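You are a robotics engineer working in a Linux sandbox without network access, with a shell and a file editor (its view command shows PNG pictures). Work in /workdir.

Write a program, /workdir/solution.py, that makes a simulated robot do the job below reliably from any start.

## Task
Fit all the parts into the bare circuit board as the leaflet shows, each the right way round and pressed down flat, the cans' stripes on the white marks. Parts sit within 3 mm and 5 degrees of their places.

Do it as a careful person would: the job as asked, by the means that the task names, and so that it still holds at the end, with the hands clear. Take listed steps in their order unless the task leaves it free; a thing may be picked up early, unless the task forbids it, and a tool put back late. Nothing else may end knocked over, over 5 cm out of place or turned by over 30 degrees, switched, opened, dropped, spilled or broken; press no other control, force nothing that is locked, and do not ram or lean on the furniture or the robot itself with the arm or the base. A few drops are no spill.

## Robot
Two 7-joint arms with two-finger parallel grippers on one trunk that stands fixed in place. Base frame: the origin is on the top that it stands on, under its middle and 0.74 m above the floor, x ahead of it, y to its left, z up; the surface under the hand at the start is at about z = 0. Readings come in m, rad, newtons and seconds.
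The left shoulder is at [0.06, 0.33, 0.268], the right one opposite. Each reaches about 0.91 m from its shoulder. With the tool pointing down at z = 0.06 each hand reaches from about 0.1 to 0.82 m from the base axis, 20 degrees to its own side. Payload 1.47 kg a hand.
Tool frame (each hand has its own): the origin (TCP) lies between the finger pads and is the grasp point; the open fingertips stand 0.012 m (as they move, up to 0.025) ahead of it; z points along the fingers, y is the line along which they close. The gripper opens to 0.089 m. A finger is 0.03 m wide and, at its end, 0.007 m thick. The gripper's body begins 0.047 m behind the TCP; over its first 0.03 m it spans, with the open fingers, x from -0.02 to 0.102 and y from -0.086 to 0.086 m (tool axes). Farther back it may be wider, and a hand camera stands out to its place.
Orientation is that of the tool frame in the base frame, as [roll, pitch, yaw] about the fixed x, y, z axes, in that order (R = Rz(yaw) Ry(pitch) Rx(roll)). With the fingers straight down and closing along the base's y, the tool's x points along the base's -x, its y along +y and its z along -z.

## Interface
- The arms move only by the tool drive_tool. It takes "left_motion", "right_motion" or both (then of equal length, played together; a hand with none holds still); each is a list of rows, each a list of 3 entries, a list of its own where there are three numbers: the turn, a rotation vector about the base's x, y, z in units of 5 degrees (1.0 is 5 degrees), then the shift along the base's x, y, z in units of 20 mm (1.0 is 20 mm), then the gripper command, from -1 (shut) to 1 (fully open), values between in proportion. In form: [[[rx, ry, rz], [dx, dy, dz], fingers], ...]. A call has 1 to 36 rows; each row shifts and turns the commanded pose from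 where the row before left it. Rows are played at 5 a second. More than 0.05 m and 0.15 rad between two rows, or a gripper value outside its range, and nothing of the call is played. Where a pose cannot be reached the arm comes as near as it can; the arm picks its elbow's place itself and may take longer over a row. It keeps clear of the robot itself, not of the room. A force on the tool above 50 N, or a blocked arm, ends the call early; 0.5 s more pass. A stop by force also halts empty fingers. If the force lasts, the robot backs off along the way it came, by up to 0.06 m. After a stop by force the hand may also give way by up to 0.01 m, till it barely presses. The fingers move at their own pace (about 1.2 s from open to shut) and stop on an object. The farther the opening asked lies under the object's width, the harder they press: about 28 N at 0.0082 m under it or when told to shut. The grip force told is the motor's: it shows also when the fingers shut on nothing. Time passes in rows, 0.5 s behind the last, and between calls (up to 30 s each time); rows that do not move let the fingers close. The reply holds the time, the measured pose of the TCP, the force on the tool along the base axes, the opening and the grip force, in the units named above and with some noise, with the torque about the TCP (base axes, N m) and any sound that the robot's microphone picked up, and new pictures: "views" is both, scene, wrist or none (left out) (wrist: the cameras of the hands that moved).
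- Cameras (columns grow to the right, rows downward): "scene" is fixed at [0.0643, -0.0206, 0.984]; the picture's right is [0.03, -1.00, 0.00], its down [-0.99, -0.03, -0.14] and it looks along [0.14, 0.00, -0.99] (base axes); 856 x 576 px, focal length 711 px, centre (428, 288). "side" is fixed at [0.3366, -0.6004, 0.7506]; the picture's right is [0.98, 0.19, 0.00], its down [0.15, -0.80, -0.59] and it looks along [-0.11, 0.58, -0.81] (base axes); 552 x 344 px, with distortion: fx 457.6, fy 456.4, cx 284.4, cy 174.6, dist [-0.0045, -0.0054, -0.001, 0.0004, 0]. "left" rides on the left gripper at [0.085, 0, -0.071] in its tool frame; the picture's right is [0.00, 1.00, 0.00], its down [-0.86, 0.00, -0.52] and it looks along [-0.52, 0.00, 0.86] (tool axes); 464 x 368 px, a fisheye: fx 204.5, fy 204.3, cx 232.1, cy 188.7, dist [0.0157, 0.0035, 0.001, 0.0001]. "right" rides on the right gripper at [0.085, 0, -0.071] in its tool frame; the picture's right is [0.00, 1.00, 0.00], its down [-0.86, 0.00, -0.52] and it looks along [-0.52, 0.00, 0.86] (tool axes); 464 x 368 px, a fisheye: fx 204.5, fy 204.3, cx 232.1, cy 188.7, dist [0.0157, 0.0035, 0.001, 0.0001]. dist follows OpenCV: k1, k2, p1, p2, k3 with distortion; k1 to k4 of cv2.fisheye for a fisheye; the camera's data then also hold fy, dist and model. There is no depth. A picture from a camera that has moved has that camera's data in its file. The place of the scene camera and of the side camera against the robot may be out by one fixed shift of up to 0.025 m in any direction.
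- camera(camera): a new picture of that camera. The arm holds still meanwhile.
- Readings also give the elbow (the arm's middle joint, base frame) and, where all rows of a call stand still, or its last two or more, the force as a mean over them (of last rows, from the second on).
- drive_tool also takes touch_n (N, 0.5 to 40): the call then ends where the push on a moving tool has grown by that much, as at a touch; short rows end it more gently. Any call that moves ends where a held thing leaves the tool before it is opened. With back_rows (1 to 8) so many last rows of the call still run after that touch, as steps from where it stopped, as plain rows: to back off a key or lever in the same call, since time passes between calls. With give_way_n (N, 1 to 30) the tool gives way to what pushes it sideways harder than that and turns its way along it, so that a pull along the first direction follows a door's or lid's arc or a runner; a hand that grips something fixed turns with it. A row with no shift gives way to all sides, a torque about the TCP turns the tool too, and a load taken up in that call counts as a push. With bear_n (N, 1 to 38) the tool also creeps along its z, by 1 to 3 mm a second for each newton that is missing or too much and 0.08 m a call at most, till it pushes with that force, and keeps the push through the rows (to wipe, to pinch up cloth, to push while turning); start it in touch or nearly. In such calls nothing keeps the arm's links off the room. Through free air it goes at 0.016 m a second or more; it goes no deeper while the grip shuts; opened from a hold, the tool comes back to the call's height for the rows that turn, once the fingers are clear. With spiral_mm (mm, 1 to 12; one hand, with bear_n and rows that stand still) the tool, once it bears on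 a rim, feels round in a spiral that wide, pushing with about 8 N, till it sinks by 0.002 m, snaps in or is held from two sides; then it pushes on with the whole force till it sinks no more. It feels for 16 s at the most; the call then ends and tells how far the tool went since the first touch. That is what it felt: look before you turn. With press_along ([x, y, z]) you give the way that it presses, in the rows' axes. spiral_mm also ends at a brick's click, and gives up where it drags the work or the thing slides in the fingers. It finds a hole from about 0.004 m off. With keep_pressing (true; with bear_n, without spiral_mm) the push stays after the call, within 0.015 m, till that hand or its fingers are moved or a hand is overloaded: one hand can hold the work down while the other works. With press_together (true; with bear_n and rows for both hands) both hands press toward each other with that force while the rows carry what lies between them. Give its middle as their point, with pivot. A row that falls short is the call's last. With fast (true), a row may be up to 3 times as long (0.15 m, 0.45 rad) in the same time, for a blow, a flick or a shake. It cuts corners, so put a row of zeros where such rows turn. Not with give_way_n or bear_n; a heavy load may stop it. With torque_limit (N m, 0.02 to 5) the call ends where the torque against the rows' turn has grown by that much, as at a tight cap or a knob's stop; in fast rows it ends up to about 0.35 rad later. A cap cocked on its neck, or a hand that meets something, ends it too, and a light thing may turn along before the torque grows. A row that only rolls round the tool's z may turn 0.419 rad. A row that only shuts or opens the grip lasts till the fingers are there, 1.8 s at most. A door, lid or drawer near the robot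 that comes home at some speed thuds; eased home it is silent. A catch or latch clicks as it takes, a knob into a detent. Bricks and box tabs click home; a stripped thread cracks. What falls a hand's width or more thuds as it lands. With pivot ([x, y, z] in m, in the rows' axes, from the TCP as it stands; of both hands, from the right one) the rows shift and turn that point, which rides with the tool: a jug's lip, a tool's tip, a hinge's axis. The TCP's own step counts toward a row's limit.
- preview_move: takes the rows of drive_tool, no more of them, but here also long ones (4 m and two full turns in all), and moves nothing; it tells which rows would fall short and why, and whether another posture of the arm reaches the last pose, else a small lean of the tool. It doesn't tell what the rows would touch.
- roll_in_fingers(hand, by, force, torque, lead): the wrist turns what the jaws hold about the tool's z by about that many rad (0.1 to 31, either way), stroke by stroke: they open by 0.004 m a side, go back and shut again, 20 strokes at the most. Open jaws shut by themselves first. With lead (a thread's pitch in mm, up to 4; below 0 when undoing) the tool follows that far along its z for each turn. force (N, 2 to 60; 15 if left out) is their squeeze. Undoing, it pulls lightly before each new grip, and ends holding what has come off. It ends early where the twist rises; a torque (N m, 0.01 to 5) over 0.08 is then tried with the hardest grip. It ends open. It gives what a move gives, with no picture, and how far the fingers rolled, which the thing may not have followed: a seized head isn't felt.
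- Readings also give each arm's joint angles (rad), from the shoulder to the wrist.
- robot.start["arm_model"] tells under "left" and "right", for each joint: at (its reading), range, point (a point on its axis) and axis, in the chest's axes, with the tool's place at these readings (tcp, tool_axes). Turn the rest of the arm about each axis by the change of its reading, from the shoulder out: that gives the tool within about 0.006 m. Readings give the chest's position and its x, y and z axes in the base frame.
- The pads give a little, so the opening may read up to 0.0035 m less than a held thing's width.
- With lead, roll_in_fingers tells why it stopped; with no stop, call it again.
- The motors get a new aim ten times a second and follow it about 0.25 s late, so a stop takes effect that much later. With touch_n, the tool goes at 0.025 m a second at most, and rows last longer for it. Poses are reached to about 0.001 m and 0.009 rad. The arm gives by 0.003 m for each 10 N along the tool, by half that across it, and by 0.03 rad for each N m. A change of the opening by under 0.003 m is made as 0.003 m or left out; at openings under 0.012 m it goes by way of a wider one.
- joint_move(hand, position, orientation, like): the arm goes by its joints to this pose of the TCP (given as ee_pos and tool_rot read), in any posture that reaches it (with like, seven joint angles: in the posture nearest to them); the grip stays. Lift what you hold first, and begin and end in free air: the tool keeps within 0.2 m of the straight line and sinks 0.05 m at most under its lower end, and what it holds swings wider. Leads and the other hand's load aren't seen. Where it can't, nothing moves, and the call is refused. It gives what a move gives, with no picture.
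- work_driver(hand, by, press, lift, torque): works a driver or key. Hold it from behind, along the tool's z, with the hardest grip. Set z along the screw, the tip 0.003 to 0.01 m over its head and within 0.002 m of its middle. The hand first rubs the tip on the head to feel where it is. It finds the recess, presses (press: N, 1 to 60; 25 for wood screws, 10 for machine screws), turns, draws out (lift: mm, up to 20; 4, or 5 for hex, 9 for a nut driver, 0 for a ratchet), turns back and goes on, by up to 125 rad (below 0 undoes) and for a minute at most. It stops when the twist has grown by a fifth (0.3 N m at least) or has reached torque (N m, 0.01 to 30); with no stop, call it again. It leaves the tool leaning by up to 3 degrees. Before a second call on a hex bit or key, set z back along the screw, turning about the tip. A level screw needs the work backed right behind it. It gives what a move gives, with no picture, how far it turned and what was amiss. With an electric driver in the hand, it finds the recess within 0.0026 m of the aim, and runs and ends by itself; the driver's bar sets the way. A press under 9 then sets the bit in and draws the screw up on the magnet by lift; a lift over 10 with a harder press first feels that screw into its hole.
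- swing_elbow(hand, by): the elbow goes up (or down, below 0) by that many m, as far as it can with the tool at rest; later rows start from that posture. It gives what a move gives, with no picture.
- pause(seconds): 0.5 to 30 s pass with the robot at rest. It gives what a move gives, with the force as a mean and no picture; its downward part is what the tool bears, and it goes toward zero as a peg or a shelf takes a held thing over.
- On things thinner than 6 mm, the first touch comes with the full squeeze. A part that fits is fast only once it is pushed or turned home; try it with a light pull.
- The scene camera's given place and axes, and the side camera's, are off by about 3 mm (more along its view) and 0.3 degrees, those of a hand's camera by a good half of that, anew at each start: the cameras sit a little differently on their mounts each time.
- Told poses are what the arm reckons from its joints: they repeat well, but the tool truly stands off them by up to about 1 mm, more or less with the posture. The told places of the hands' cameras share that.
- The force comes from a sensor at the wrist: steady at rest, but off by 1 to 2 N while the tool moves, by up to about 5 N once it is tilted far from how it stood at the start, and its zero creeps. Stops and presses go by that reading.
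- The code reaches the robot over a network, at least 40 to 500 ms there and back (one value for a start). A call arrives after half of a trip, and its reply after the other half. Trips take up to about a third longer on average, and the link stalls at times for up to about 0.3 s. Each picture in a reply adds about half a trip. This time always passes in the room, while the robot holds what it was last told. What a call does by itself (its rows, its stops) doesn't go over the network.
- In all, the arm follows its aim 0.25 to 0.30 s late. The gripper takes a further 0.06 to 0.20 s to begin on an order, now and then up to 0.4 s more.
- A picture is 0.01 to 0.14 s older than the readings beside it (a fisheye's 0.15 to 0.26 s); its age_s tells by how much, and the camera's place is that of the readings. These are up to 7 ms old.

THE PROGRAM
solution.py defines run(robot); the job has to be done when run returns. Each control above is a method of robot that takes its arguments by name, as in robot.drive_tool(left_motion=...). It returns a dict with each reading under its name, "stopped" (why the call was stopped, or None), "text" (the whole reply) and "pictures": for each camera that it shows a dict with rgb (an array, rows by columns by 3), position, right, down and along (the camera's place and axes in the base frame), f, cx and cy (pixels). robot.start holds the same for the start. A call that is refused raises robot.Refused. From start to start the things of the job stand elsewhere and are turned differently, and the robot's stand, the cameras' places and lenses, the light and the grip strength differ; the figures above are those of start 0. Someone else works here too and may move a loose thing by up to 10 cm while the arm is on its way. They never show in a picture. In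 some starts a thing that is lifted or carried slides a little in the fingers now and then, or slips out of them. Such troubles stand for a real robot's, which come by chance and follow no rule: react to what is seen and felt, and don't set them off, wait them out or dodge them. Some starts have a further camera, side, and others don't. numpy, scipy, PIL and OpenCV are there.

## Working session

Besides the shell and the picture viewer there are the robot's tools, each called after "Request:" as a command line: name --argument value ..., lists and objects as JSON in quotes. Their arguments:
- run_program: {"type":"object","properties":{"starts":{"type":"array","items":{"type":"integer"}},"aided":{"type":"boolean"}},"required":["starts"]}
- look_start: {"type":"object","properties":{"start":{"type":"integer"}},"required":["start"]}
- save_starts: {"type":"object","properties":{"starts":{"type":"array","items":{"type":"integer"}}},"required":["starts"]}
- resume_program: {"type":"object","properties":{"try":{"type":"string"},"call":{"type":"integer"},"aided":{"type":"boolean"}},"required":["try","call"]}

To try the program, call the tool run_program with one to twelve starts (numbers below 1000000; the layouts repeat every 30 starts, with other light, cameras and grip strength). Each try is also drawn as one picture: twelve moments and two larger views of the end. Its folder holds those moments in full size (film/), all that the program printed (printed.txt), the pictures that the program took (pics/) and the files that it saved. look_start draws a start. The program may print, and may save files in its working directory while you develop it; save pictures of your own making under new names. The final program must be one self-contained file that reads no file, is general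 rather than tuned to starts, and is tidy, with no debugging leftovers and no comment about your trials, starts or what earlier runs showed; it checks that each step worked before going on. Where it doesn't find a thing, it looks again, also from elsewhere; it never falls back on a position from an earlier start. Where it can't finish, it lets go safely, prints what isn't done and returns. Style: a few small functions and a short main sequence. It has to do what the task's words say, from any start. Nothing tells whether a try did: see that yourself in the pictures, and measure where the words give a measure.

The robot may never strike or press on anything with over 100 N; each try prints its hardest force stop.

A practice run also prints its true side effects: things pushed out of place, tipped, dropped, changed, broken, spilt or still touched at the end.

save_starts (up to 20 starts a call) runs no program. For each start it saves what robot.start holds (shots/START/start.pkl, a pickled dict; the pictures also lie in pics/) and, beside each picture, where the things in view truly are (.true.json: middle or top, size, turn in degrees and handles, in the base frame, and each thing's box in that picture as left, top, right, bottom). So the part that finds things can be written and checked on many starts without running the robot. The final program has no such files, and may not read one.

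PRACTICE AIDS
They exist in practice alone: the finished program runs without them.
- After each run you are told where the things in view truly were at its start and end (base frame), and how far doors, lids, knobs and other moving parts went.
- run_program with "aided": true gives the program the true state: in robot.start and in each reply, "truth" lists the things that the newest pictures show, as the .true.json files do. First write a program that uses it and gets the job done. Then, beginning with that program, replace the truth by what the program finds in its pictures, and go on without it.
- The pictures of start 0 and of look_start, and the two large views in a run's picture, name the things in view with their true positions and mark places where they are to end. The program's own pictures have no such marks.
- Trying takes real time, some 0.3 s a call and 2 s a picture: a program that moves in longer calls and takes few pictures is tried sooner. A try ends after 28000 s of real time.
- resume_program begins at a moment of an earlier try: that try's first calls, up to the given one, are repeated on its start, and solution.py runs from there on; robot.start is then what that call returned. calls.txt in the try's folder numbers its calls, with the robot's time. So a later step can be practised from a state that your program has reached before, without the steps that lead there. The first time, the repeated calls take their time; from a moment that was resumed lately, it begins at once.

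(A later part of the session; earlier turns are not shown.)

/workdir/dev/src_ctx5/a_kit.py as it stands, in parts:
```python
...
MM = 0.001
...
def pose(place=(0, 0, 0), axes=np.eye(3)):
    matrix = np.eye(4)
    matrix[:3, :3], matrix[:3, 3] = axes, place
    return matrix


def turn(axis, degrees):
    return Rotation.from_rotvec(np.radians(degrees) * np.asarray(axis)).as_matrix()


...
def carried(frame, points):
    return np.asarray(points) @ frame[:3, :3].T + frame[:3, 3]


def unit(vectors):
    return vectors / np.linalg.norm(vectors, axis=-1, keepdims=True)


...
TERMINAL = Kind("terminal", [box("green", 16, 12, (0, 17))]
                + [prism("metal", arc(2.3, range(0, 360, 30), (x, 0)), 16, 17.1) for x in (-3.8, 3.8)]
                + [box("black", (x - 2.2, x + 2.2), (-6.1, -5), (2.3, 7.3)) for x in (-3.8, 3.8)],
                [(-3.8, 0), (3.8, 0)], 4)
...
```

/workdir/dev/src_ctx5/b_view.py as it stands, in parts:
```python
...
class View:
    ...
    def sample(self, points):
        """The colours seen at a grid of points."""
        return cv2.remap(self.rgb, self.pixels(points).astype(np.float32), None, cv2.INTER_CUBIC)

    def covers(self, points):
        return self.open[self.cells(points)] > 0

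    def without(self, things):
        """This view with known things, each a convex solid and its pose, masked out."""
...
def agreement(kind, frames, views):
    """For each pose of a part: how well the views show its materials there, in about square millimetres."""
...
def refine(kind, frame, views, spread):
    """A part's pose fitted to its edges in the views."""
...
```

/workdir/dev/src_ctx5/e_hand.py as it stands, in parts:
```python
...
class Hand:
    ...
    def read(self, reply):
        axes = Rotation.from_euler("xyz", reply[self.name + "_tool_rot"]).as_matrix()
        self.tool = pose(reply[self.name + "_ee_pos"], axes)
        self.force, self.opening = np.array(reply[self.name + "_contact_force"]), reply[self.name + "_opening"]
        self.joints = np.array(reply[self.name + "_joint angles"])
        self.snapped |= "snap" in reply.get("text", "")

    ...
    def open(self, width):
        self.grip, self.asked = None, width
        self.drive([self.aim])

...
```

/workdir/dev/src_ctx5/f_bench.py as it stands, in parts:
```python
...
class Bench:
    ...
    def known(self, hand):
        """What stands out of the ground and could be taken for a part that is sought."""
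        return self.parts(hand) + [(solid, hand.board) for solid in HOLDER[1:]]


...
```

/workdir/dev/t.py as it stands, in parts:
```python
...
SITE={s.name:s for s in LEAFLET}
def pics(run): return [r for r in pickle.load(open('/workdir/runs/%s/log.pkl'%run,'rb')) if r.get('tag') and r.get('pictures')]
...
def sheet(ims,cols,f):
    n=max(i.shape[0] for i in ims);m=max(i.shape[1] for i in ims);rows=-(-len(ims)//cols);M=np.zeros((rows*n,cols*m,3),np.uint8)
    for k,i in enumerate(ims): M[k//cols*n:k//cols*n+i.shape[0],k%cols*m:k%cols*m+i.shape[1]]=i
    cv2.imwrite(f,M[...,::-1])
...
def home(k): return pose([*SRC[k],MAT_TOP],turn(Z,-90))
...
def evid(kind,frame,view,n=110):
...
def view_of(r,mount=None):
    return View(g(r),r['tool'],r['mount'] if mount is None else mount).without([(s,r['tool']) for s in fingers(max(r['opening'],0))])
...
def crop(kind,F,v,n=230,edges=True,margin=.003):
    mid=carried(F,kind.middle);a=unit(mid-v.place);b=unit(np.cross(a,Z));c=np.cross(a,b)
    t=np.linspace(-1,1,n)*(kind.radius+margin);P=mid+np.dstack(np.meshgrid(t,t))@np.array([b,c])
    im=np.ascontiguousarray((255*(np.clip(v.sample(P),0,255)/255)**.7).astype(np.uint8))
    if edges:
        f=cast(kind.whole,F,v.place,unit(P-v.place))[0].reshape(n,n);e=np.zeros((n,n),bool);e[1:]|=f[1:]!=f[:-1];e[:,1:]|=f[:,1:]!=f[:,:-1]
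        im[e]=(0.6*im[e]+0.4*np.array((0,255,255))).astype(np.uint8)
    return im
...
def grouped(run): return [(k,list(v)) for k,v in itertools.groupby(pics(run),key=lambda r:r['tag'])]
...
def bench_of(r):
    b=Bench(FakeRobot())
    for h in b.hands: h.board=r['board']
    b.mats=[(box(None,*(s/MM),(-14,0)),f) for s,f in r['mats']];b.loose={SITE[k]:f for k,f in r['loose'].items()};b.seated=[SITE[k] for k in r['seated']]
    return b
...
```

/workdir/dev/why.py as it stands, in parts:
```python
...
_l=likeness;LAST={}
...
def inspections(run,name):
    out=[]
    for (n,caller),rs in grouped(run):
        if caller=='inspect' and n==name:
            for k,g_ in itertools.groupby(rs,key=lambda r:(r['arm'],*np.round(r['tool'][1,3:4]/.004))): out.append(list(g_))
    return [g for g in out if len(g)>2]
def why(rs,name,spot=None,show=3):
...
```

```bash
cd /workdir && cut -c1-230 runs/033_start4/trace.txt | grep -v '^\[.*PREVIEW' | tail -n +121;  cut -c1-230 runs/033_start5/trace.txt | tail -n +91; for k in 6 8; do cut -c1-230 runs/033_start$k/trace.txt | grep -v PREVIEW; done; cat > /tmp/q1.py <<'EOF'
exec(open('/workdir/dev/why.py').read().split("if __name__")[0])
ims=[]
for run,name,k in (('033_start5','F1',0),('033_start4','J1',0),('033_start4','BZ',1)):
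    F,views=why(inspections(run,name)[k],name,show=4)
    ims+=[crop(SITE[name].kind,F,v,220,margin=.012,edges=False) for v in views];ims+=[ims[-1]*0]*(-len(ims)%6)
sheet(ims,6,'v/a.png')
EOF
export OMP_NUM_THREADS=1 OPENBLAS_NUM_THREADS=1; python3 /tmp/q1.py
```

```text
[1901]  press 6  [ 0.2 -0.5  5.8][-0.2 -0.1 -0.3] 11.6/-0 9.2/0 6.6/-0 5.8/4 5.8/8
[1904]   caught [-0.6  1.2  0.2] [  3.  -13.9 -12.5]
[1907]  press 21  [ 0.5 -1.   5.6][-0.2 -0.1 -0.1] 5.7/12 5.7/18 5.6/26
[1916]  press 6 SNAP [ 0.3 -0.   0.2][ 0.  -0.1 -0.2] 9.5/-0 7.7/-0 5.8/1 4.1/2 2.4/4 0.2/4
[1916]  press 23 SNAP [ 0.3 -0.   0.2][ 0.  -0.1 -0.2] 
[1916]  press 39 SNAP [ 0.3 -0.   0.2][ 0.  -0.1 -0.2] 
[1750] choose right [(0.3, 'r', 240, 16, '*'), (0.31, 'l', 237, 16), (0.45, 'r', 240, 16)] 0.3
[1786] closed 16.1 15.5 [ 0.2  0.  -0.1] [-1.8  1.2 -1.1]
[1813] held [-1.6  0.1 -0.6][ 0.8  1.4 92.5] [('black can ca', -149.0, 45, [279.0, 23.0, 166.0])]
[1829] closed 16.0 16.0 [0.2 0.  0.3] [-1.6 -0.9  2.1]
[1853] roll [ 0.6 -0.1 -0.6][0.  0.  0.4] [('black can ca', -90.0, 1, [285.0, 22.0, 60.0])]
[1861]  press 6  [-0.1  0.2  6. ][ 0.1  0.2 -0.1] 11.8/-0 9.4/0 7.0/0 6.0/3 6.0/13
[1863]   free [-0.7  5.2 -0.1] [-0.2 -0.  -0.7]
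[1868]  press 6  [ 0.1 -0.1  6.4][ 0.3  0.1 -0. ] 10.7/-0 8.6/0 6.8/1 6.4/7
[1870]   caught [-0.2  1.3 -0.8] [ 0.6 -6.6 -0.1]
[1873]  press 15 SNAP [0.9 0.1 0.4][ 0.1  0.2 -0.3] 5.5/6 4.2/8 3.4/11 0.4/11
[1873]  press 39 SNAP [0.9 0.1 0.4][ 0.1  0.2 -0.3] 
[   0] ===== survey call 0
[  29] cal right [245.5 -29.6  20.7][ 0.  -0.1 -0.1] [ 87.   -0.9 -70.9]
[  81] cal left [244.8 -29.9  20.7][ 0.1  0.2 -0. ] [ 84.9  -0.8 -70.3]
[ 103] ===== U1 call 77
[ 103] choose left [(0.05, 'l', 250, 40, '*'), (0.08, 'l', 250, 40), (0.11, 'l', 70, 40)] 0.05
[ 125] confirm [ 260.4 -222.5   14.7][ 0.  0. -0.] -> [ 260.1 -223.1   14.7][-0. -0. -0.]
[ 134] closed 40.0 40.0 [-0.5  0.   0.1] [0.  0.  0.7]
[ 138] DROPPED at [203.7 -34.2 130. ]
[ 138] TROUBLE forced drop [] ['persist', 'fit', 'insert', 'catches', 'approach', '_drop_travel']
[ 157] spots [[275.0, -115.0, 24.0], [149.0, 44.0, 2.0]]
[ 199] lying 6 0.09 (array([ 278.5, -122.2,   11.5]), 'z', array([-13.4, -48.2,  86.6]), 'x', array([96.7, 12.6, 21.9])) []
[ 268] lying 6 1.09 (array([148.6,  42. ,   2.6]), 'z', array([-15.1, -98.9,   0. ]), 'x', array([ 98.6, -15. ,   7. ])) [('green contro', -9.0, 90, [149.0, 45.0, 3.0])]
[ 268] choose left [(1.34, 'l', 244, 34, '*'), (1.37, 'r', 265, 34), (1.4, 'l', 243, 34)] 1.34
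[ 309] closed 34.0 34.1 [-0.   0.  -0.2] [0.1 0.7 0.6]
[ 310] TROUBLE the part has to be laid in the open first [] ['_run', 'persist', 'fit', 'take_lying']
[ 310] choose left [(0.41, 'l', 70, 34, '*'), (0.41, 'l', 159, 34), (0.41, 'l', 250, 34)] 0.41
[ 330] laid [ 265.1 -226.8  130.3]
[ 352] spots [[284.0, 7.0, 25.0], [252.0, 10.0, 25.0], [277.0, 59.0, 27.0], [284.0, -25.0, 20.0]]
[ 392] lying 6 -0.35 (array([269.8,  27. ,  43.7]), 'z', array([ 55.5, -14.4,  82. ]), 'x', array([-16.1,  94.8,  27.5])) []
[ 456] lying 6 -0.29 (array([274.3,   2.9,  23.7]), 'z', array([-83.9, -54.4,   0. ]), 'x', array([ 54.3, -83.7,   7. ])) []
[ 521] lying 6 -0.08 (array([280.5,  57.2,  19.6]), 'z', array([ -3.1, -99.7,   7.2]), 'x', array([99.7, -3.6, -6.6])) []
[ 635] spots [[265.0, -225.0, 16.0]]
[ 672] lying 6 1.58 (array([ 264.6, -224.5,   16.6]), 'z', array([  0.4, 100. ,  -0. ]), 'x', array([-99.8,   0.4,   7. ])) [('green contro', 180.0, 90, [265.0, -228.0, 17.0])]
[ 718] choose right [(0.72, 'r', 294, 40, '*'), (0.73, 'l', 160, 40), (0.79, 'l', 160, 40)] 0.72
[ 738] TROUBLE the fingers did not close on the part as planned [] ['persist', 'fit', 'take_lying', 'pick_up', 'close_on']
[ 763] spots [[254.0, -210.0, 15.0]]
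[ 803] lying 6 1.59 (array([ 254.1, -209.6,   16.7]), 'z', array([-11.8,  99.3,  -0. ]), 'x', array([-99.1, -11.8,   7. ])) [('green contro', -173.0, 90, [255.0, -212.0, 17.0])]
[ 849] choose right [(0.68, 'r', 291, 40, '*'), (0.72, 'l', 167, 40), (0.72, 'l', 167, 40)] 0.68
[ 869] TROUBLE the fingers did not close on the part as planned [] ['persist', 'fit', 'take_lying', 'pick_up', 'close_on']
[ 894] spots [[260.0, -209.0, 17.0], [255.0, 131.0, 1.0]]
[ 933] lying 6 1.59 (array([ 259.6, -208.3,   16.7]), 'z', array([-7.2, 99.7, -0. ]), 'x', array([-99.5,  -7.2,   7. ])) [('green contro', -176.0, 90, [260.0, -211.0, 17.0])]
[ 979] choose right [(0.68, 'r', 293, 40), (0.73, 'l', 164, 40), (0.75, 'l', 164, 40)] 0.83
[ 999] TROUBLE the fingers did not close on the part as planned [] ['persist', 'fit', 'take_lying', 'pick_up', 'close_on']
[1026] spots [[245.0, -208.0, 16.0], [286.0, -110.0, 23.0], [274.0, -118.0, 30.0]]
[1069] lying 6 1.61 (array([ 244.9, -207.7,   16.8]), 'z', array([-15.7,  98.8,  -0. ]), 'x', array([-98.5, -15.7,   7. ])) [('green contro', -171.0, 90, [246.0, -211.0, 17.0])]
[1069] choose left [(0.69, 'l', 170, 40, '*'), (0.71, 'r', 290, 40), (0.72, 'l', 170, 40)] 0.69
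[1114] closed 40.0 40.0 [-0.2  0.   0.2] [0.1 0.4 0.5]
[1145] held [ 0.4 -0.3 -0.1][-0.6 -0.1  1.3] [('green contro', 1.0, 45, [281.0, -26.0, 163.0])]
[   0] ===== survey call 0
[  34] cal right [245.3 -29.9  20.1][ 0.   0.  -0.1] [ 87.2  -1.  -71.5]
[ 100] cal left [245.2 -30.1  20.6][-0.   0.1 -0.1] [ 83.8   0.5 -71.1]
[ 126] ===== C2 call 78
[ 148] choose right [(0.01, 'r', 65, 16, '*'), (0.04, 'r', 65, 16), (0.07, 'r', 65, 16)] 0.01
[ 156] confirm [322.5 224.6  14.6][ 0.   0.  -0.1] -> [322.7 225.   14.1][ 0.   0.  -0.1]
[ 168] closed 16.0 16.0 [-0.7  0.   0.2] [0.3 0.2 0.3]
[ 172] DROPPED at [291.2 123.7 130.8]
[ 172] TROUBLE forced drop [] ['persist', 'fit', 'insert', 'likely_turns', 'check_roll', '_drop_travel']
[ 190] spots [[313.0, 188.0, 31.0], [226.0, 70.0, 35.0]]
[ 237] lying 6 0.91 (array([312.7, 189.4,  33.2]), 'z', array([-1.9, -9.6, 99.5]), 'x', array([ -5.5, -99.4,  -9.7])) [('black can ca', -91.0, 6, [313.0, 190.0, 30.0])]
[ 237] choose right [(0.15, 'r', 158, 16, '*'), (0.17, 'l', 114, 16), (0.25, 'r', 158, 16)] 0.15
[ 280] STOPPED 135 stopped in row 3 (right hand): the force on the tool changed by as much as was asked; the commanded pose now lies on the row's line, as far along as t
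[ 280] TROUBLE the right hand did not get where it was sent [('[ 0.5  0.9 18.3][ 0.5 -0.3 -0.2]', array([312.7, 196.5,  63.8]), 158, array([ 1.4,  0.5, -0.3,  1.8,  0.3,  0.7, -0.6]), ["right joints allow a turn about the tool's z
[ 306] spots []
[ 414] spots [[314.0, 216.0, 21.0]]
[ 462] lying 6 1.56 (array([313.4, 215.5,  21.8]), 'z', array([  2.1, 100. ,   1.6]), 'x', array([  2.3,  -1.7, 100. ])) [('black can ca', -1.0, 90, [313.0, 212.0, 22.0])]
[ 509] choose left [(0.31, 'l', 116, 16, '*'), (0.45, 'r', 336, 16), (0.46, 'l', 116, 16)] 0.31
[ 521] closed 16.2 16.0 [-0.5  0.  -0.3] [ 0.6 -0.5 -0.1]
[ 558] held [ 0.9  0.3 -0.3][ 0.8 -1.2 -3.9] [('black can ca', 90.0, 46, [280.0, -24.0, 166.0])]
F1 [296.7 119.    3. ] ([0.293, 0.119, 0.002], -96.0, 87) True
   [296.55 118.18   2.15] z [ 0.99 -0.13  0.05] x [ 0.13  0.99 -0.  ] col 0.39 s0 -4.92 s -4.52
   [296.47 118.1    1.67] z [ 0.99 -0.1   0.09] x [ 0.11  0.99 -0.07] col 0.40 s0 -4.86 s -4.56
   [295.68 118.33   2.88] z [-0.99  0.11  0.05] x [ 0.11  0.99 -0.  ] col 0.40 s0 -4.93 s -4.81
   [295.65 118.33   2.9 ] z [-0.99  0.11  0.05] x [-0.11 -0.99  0.  ] col 0.40 s0 -4.93 s -4.81
J1 [218.6  217.6   20.05] ([0.216, 0.217, 0.02], -90.0, 90) True
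   [218.87 217.59  19.38] z [ 1.    0.   -0.01] x [-0.  1. -0.] col 1.41 s0 -1.85 s -1.45
   [219.03 217.52  19.14] z [1.   0.   0.02] x [-0.    1.   -0.02] col 1.42 s0 -1.84 s -1.54
   [218.83 217.6   19.35] z [-1.   -0.   -0.01] x [ 0. -1.  0.] col 1.37 s0 -1.89 s -1.98
   [218.92 217.52  19.11] z [-1.    0.   -0.01] x [-0.   -1.    0.02] col 1.37 s0 -1.90 s -2.09
BZ [239.1   16.45  25.31] ([0.239, 0.01, 0.026], -90.0, 90) True
   [241.6   10.6   25.86] z [ 1. -0.  0.] x [0.   0.96 0.28] col 1.10 s0 -10.59 s -10.19
   [241.6   10.6   25.86] z [ 1. -0.  0.] x [0.   0.96 0.28] col 1.10 s0 -10.59 s -10.19
   [241.64  10.53  25.72] z [ 1.   -0.01  0.03] x [0.   0.98 0.22] col 1.10 s0 -10.58 s -10.28
   [241.64  10.49  25.72] z [1.   0.02 0.01] x [-0.02  0.94  0.34] col 1.11 s0 -10.58 s -10.28
```

View /workdir/v/a.png

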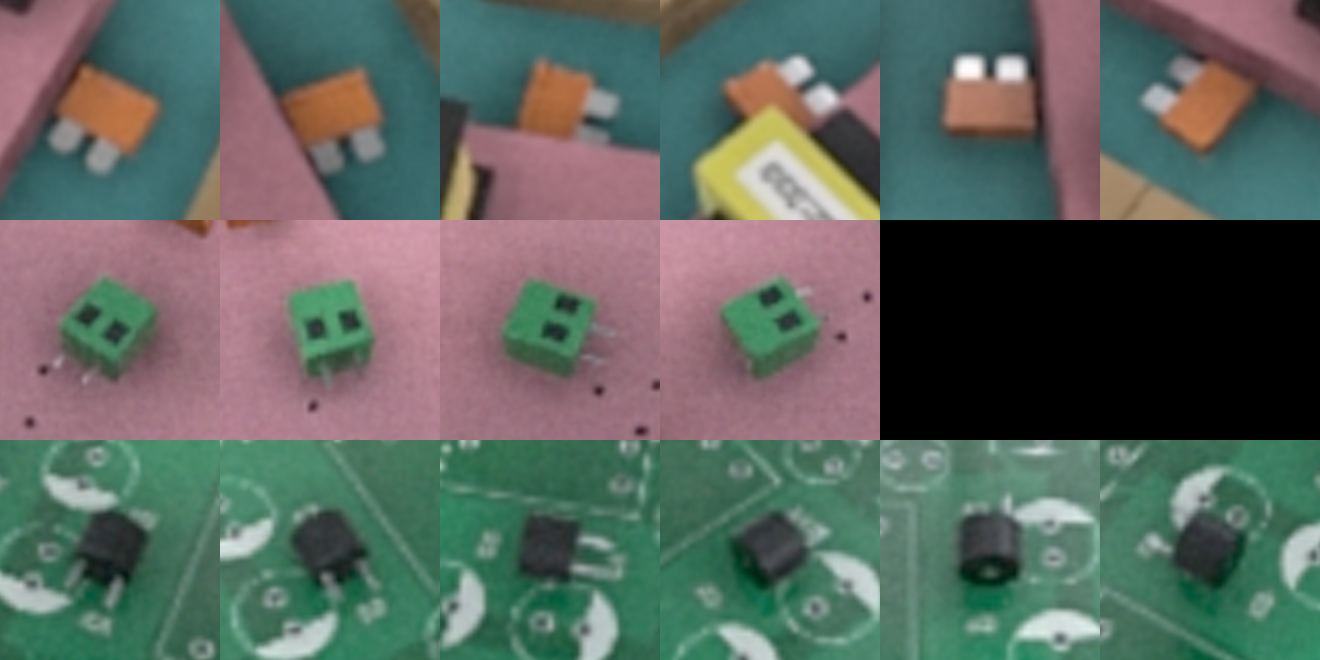

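```bash
cd /workdir && cat > /tmp/q1.py <<'EOF'
exec(open('/workdir/dev/why.py').read().split("if __name__")[0])
ims=[]
F,views=why(inspections('033_start4','J1')[0],'J1',show=20)
k=SITE['J1'].kind
G=F@pose(axes=turn(Z,180));V=LAST['v'];G=refine(k,G,V,(3,3,3,10,10,10))
print(_l(k,[F,G],V),agreement(k,np.array([F,G]),V))
for H in(F,G): ims+=[crop(k,H,v,220,margin=.004) for v in views]
ims+=[cv2.resize(evid(k,G,v),(110,220)) for v in views]
sheet(ims,len(views),'v/a.png')
print([ (u.round(1),round(h*1000,1)) for u,h in k.rests])
EOF
export OMP_NUM_THREADS=1 OPENBLAS_NUM_THREADS=1; python3 /tmp/q1.py; ls runs/033_start5; sed -n '476,484p;612,620p' runs/033_start5/calls.txt | cut -c1-400
```

```text
J1 [218.6  217.6   20.05] ([0.216, 0.217, 0.02], -90.0, 90) True
   [218.87 217.59  19.38] z [ 1.    0.   -0.01] x [-0.  1. -0.] col 1.41 s0 -1.85 s -1.45
   [219.03 217.52  19.14] z [1.   0.   0.02] x [-0.    1.   -0.02] col 1.42 s0 -1.84 s -1.54
   [218.83 217.6   19.35] z [-1.   -0.   -0.01] x [ 0. -1.  0.] col 1.37 s0 -1.89 s -1.98
   [218.92 217.52  19.11] z [-1.    0.   -0.01] x [-0.   -1.    0.02] col 1.37 s0 -1.90 s -2.09
   [219.12 217.28  18.49] z [ 0.12  0.02 -0.99] x [-0.99 -0.   -0.12] col 1.53 s0 -2.34 s -2.10
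   [218.79 217.66  19.04] z [ 0.12  0.02 -0.99] x [0.99 0.03 0.12] col 1.46 s0 -2.38 s -2.18
   [218.79 217.54  19.03] z [ 1.   -0.    0.06] x [ 0.06  0.03 -1.  ] col 1.47 s0 -2.35 s -2.20
   [218.81 217.63  19.42] z [ 0.01 -1.   -0.01] x [1.   0.01 0.  ] col 1.38 s0 -2.14 s -2.26
   [218.82 217.84  19.45] z [-0.01  1.   -0.01] x [-1.   -0.01 -0.  ] col 1.34 s0 -2.17 s -2.27
   [218.7  217.53  18.89] z [ 1.   -0.02  0.04] x [-0.05 -0.07  1.  ] col 1.36 s0 -2.39 s -2.27
   [218.18 218.18  20.59] z [ 1.   -0.01  0.  ] x [-0. -0.  1.] col 1.33 s0 -2.55 s -2.32
   [218.41 218.14  20.61] z [ 1.   -0.01  0.  ] x [ 0.  0. -1.] col 1.40 s0 -2.55 s -2.33
   [219.15 218.05  18.96] z [-0.03  1.    0.08] x [-1.   -0.03 -0.06] col 1.31 s0 -2.19 s -2.36
   [218.73 218.6   21.23] z [-0.  0. -1.] x [ 1. -0. -0.] col 1.36 s0 -2.61 s -2.37
   [219.05 217.67  19.06] z [ 0.01 -1.   -0.01] x [1.   0.01 0.05] col 1.38 s0 -2.17 s -2.38
   [218.93 218.42  21.03] z [-0.  0. -1.] x [-1.    0.01  0.  ] col 1.43 s0 -2.56 s -2.38
   [218.73 217.14  18.35] z [-1.    0.01 -0.03] x [-0.03 -0.06  1.  ] col 1.44 s0 -2.34 s -2.52
   [219.28 217.42  18.47] z [-0.34 -0.07 -0.94] x [-0.   -1.    0.07] col 1.41 s0 -2.42 s -2.52
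   [218.58 218.11  20.62] z [-1.    0.01 -0.  ] x [-0. -0.  1.] col 1.37 s0 -2.58 s -2.66
   [218.13 217.59  21.67] z [-0. -0. -1.] x [-0.01 -1.    0.  ] col 1.35 s0 -2.72 s -2.79
(array([1.42, 1.2 ]), array([-1.74, -1.5 ])) [520.13 445.49]
[(array([0., 0., 1.]), np.float64(8.6)), (array([ 0.,  1., -0.]), np.float64(6.0)), (array([-0., -1., -0.]), np.float64(6.0)), (array([1., 0., 0.]), np.float64(8.0)), (array([-1., -0., -0.]), np.float64(8.0)), (array([ 0., -0., -1.]), np.float64(8.6)), (array([0., 0., 1.]), np.float64(14.6))]
calls.txt
film
film.png
log.pkl
pics
printed.txt
solution.py
trace.txt
476 780.3 s preview_move
477 782.2 s drive_tool
478 787.4 s drive_tool
479 790.3 s drive_tool
480 791.9 s drive_tool
481 793.4 s drive_tool
482 795.0 s drive_tool
483 796.2 s drive_tool
484 801.3 s drive_tool
612 967.0 s drive_tool
613 968.2 s drive_tool
614 968.3 s camera
615 996.9 s preview_move
616 998.5 s drive_tool
617 1005.7 s drive_tool
618 1008.8 s drive_tool
619 1010.0 s drive_tool
620 1010.1 s preview_move
```

View /workdir/v/a.png

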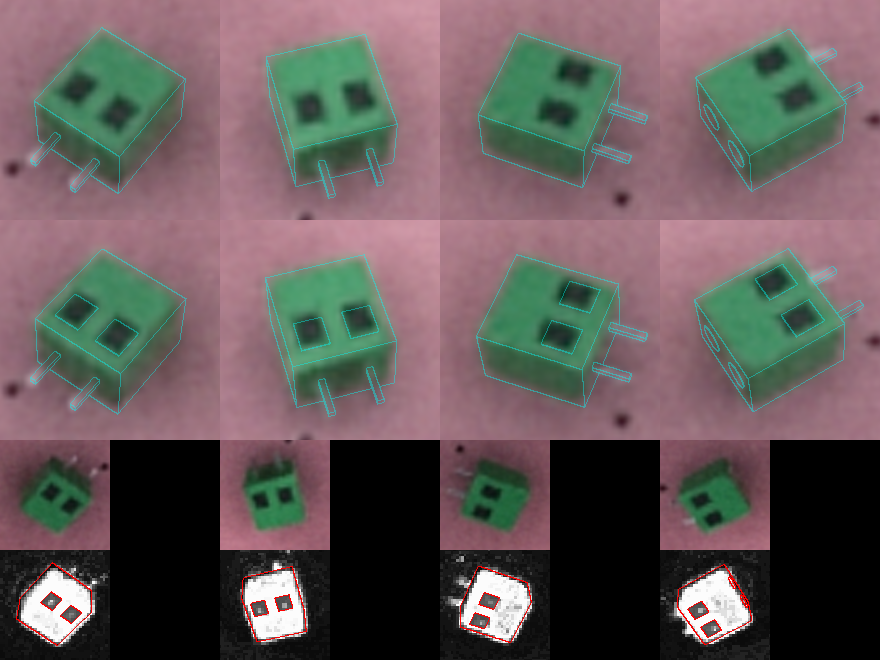

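```bash
cd /workdir && cat > /tmp/q1.py <<'EOF'
exec(open('/workdir/dev/why.py').read().split("if __name__")[0])
k=TERMINAL
for run in ('031_start7','031_start9','031_start11','032_start0','032_start20','032_start21','032_start14'):
    out=[]
    for r in pics(run):
        if r['tag'][1] in('look_round','inspect') and r['tag'][0] in('survey','J1') and r['board'] is not None and 'J1' not in r['seated']:
            v=view_of(r);F=home('J1');p=carried(F,np.array([[[-3.8,-6,4.8],[3.8,-6,4.8],[0,-6,12]]])*MM)
            d=v.place-p[0,0]
            if v.covers(p).all() and unit(d)@(-F[:3,1])>.3 and np.linalg.norm(d)<.2: out.append(v.sample(p)[0].round().astype(int).tolist())
    print(run,out[:3])
ims=[]
for run,name,n in(('033_start5','F1',0),('033_start4','J1',0)):
    F,views=why(inspections(run,name)[n],name,show=1);k=SITE[name].kind
    if name=='J1':
        F=F@pose(axes=turn(Z,180));print([v.sample(carried(F,np.array([[[-3.8,-6,4.8],[3.8,-6,4.8],[0,-6,12]]])*MM))[0].round().tolist() for v in views])
    else:
        print([v.sample(carried(F,np.array([[k.middle]])))[0].round().tolist() for v in views]);ims+=[evid(k,F,v,160) for v in views]
for (n,c),rs in grouped('033_start6') if os.path.exists('runs/033_start6/log.pkl') else []:
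    if n=='U1' and c=='look_round' and abs(rs[0]['time']-340)<15:
        print([(r['arm'],(r['tool'][:3,3]*1000).round(),r['time']) for r in rs]);b=bench_of(rs[0]);h=b.hands[0]
        V=[view_of(r).without(b.known(h)) for r in rs];ims+=[cv2.resize((v.rgb*(0.4+.6*v.open[...,None])).astype(np.uint8),(400,320)) for v in V]
sheet(ims[:6],6,'v/a.png');sheet(ims[6:],3,'v/b.png')
EOF
export OMP_NUM_THREADS=1 OPENBLAS_NUM_THREADS=1; python3 /tmp/q1.py; python3 -c "
import cv2,numpy as np
a,b=cv2.imread('v/a.png'),cv2.imread('v/b.png');w=max(a.shape[1],b.shape[1]);cv2.imwrite('v/a.png',np.vstack([np.pad(x,((0,0),(0,w-x.shape[1]),(0,0))) for x in(a,b)]))"; grep -h ' top ' runs/03[12]_*/trace.txt | cut -c1-200
```

```text
031_start7 []
031_start9 []
031_start11 [[[141, 89, 97], [142, 89, 99], [148, 94, 103]]]
032_start0 [[[38, 41, 32], [35, 36, 27], [53, 86, 56]], [[189, 118, 134], [185, 118, 131], [193, 123, 137]]]
032_start20 [[[73, 60, 62], [66, 59, 57], [56, 76, 58]], [[195, 128, 156], [190, 123, 152], [196, 129, 157]]]
032_start21 [[[43, 36, 34], [40, 33, 30], [44, 61, 45]]]
032_start14 [[[45, 35, 36], [51, 40, 40], [38, 50, 38]]]
F1 [296.7 119.    3. ] ([0.293, 0.119, 0.002], -96.0, 87) True
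   [296.55 118.18   2.15] z [ 0.99 -0.13  0.05] x [ 0.13  0.99 -0.  ] col 0.39 s0 -4.92 s -4.52
[[[158.0, 80.0, 38.0]], [[142.0, 69.0, 32.0]], [[138.0, 67.0, 30.0]], [[179.0, 147.0, 70.0]], [[148.0, 87.0, 66.0]], [[154.0, 80.0, 45.0]]]
J1 [218.6  217.6   20.05] ([0.216, 0.217, 0.02], -90.0, 90) True
   [218.87 217.59  19.38] z [ 1.    0.   -0.01] x [-0.  1. -0.] col 1.41 s0 -1.85 s -1.45
[[[17.0, 26.0, 23.0], [20.0, 28.0, 26.0], [40.0, 104.0, 64.0]], [[20.0, 34.0, 27.0], [19.0, 34.0, 27.0], [49.0, 132.0, 82.0]], [[12.0, 22.0, 21.0], [14.0, 26.0, 20.0], [35.0, 105.0, 60.0]], [[24.0, 31.0, 29.0], [16.0, 26.0, 24.0], [39.0, 112.0, 68.0]]]
[('left', array([299., 299., 130.]), 342.0), ('left', array([300., 300., 129.]), 347.2), ('left', array([300., 300., 130.]), 352.4)]
[ 237]  press 41  top 9.4/0 7.2/0 5.9/1 5.4/6 5.1/8 4.5/11 4.2/13 3.5/16 3.2/21 3.2/27 3.1/31 2.9/36 2.7/41 2.6/48
[ 389]  press 41  top 9.9/0 7.7/0 5.3/-0 4.8/4 4.5/10 4.4/14 4.3/18 4.2/22 4.1/28 4.0/33 4.0/35 3.7/39 3.2/43
[1260]  press 41 SNAP top 9.6/0 7.5/0 5.0/0 2.3/0 1.9/4 1.8/8 1.8/11 1.8/16 1.7/19 1.7/24 1.6/28 1.6/31 -1.7/28
[1332]  press 41 SNAP top 10.1/-0 7.4/-0 4.9/-0 4.1/2 3.6/6 2.3/8 1.6/10 -1.5/10
[ 795]  press 41 SNAP top 10.2/-0 7.6/0 5.0/0 3.0/0 2.3/2 2.2/9 2.0/13 1.8/17 1.8/20 -0.6/20
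[1162]  press 41  top 9.5/0 7.8/0 5.5/0 2.3/0 1.6/3 1.5/7 1.5/13 1.5/16 1.3/20 0.9/23 0.8/26 0.8/31 0.7/37 0.7/41 0.7/44
[ 828]  press 41 SNAP top 9.5/-0 7.1/-0 4.9/0 2.7/-0 2.0/2 1.8/8 1.7/12 1.5/16 1.4/19 1.4/24 1.3/28 -1.7/25
[ 832]  press 41 SNAP top 9.3/-0 7.6/0 5.0/0 4.0/2 4.0/7 3.8/13 3.6/16 2.5/17 2.0/19 0.3/22
[ 955]  press 41 SNAP top 9.7/-0 7.7/-0 5.3/-0 2.9/-0 2.5/3 2.4/8 2.3/11 2.1/15 2.0/19 1.7/24 1.5/27 -2.0/24
[1058]  press 41 SNAP top 10.2/-0 7.8/-0 5.0/-0 3.6/2 2.2/4 1.0/6 -1.6/5
[1116]  press 41  top 9.7/-0 7.7/-0 5.8/-0 3.1/-0 1.1/-0 -1.6/-0 -3.6/0 -6.3/-0
[3145]  press 39 SNAP top 10.0/0 7.8/0 5.3/0 3.1/0 1.5/1 1.3/7 1.2/10 1.2/13 1.1/17 -0.4/18
```

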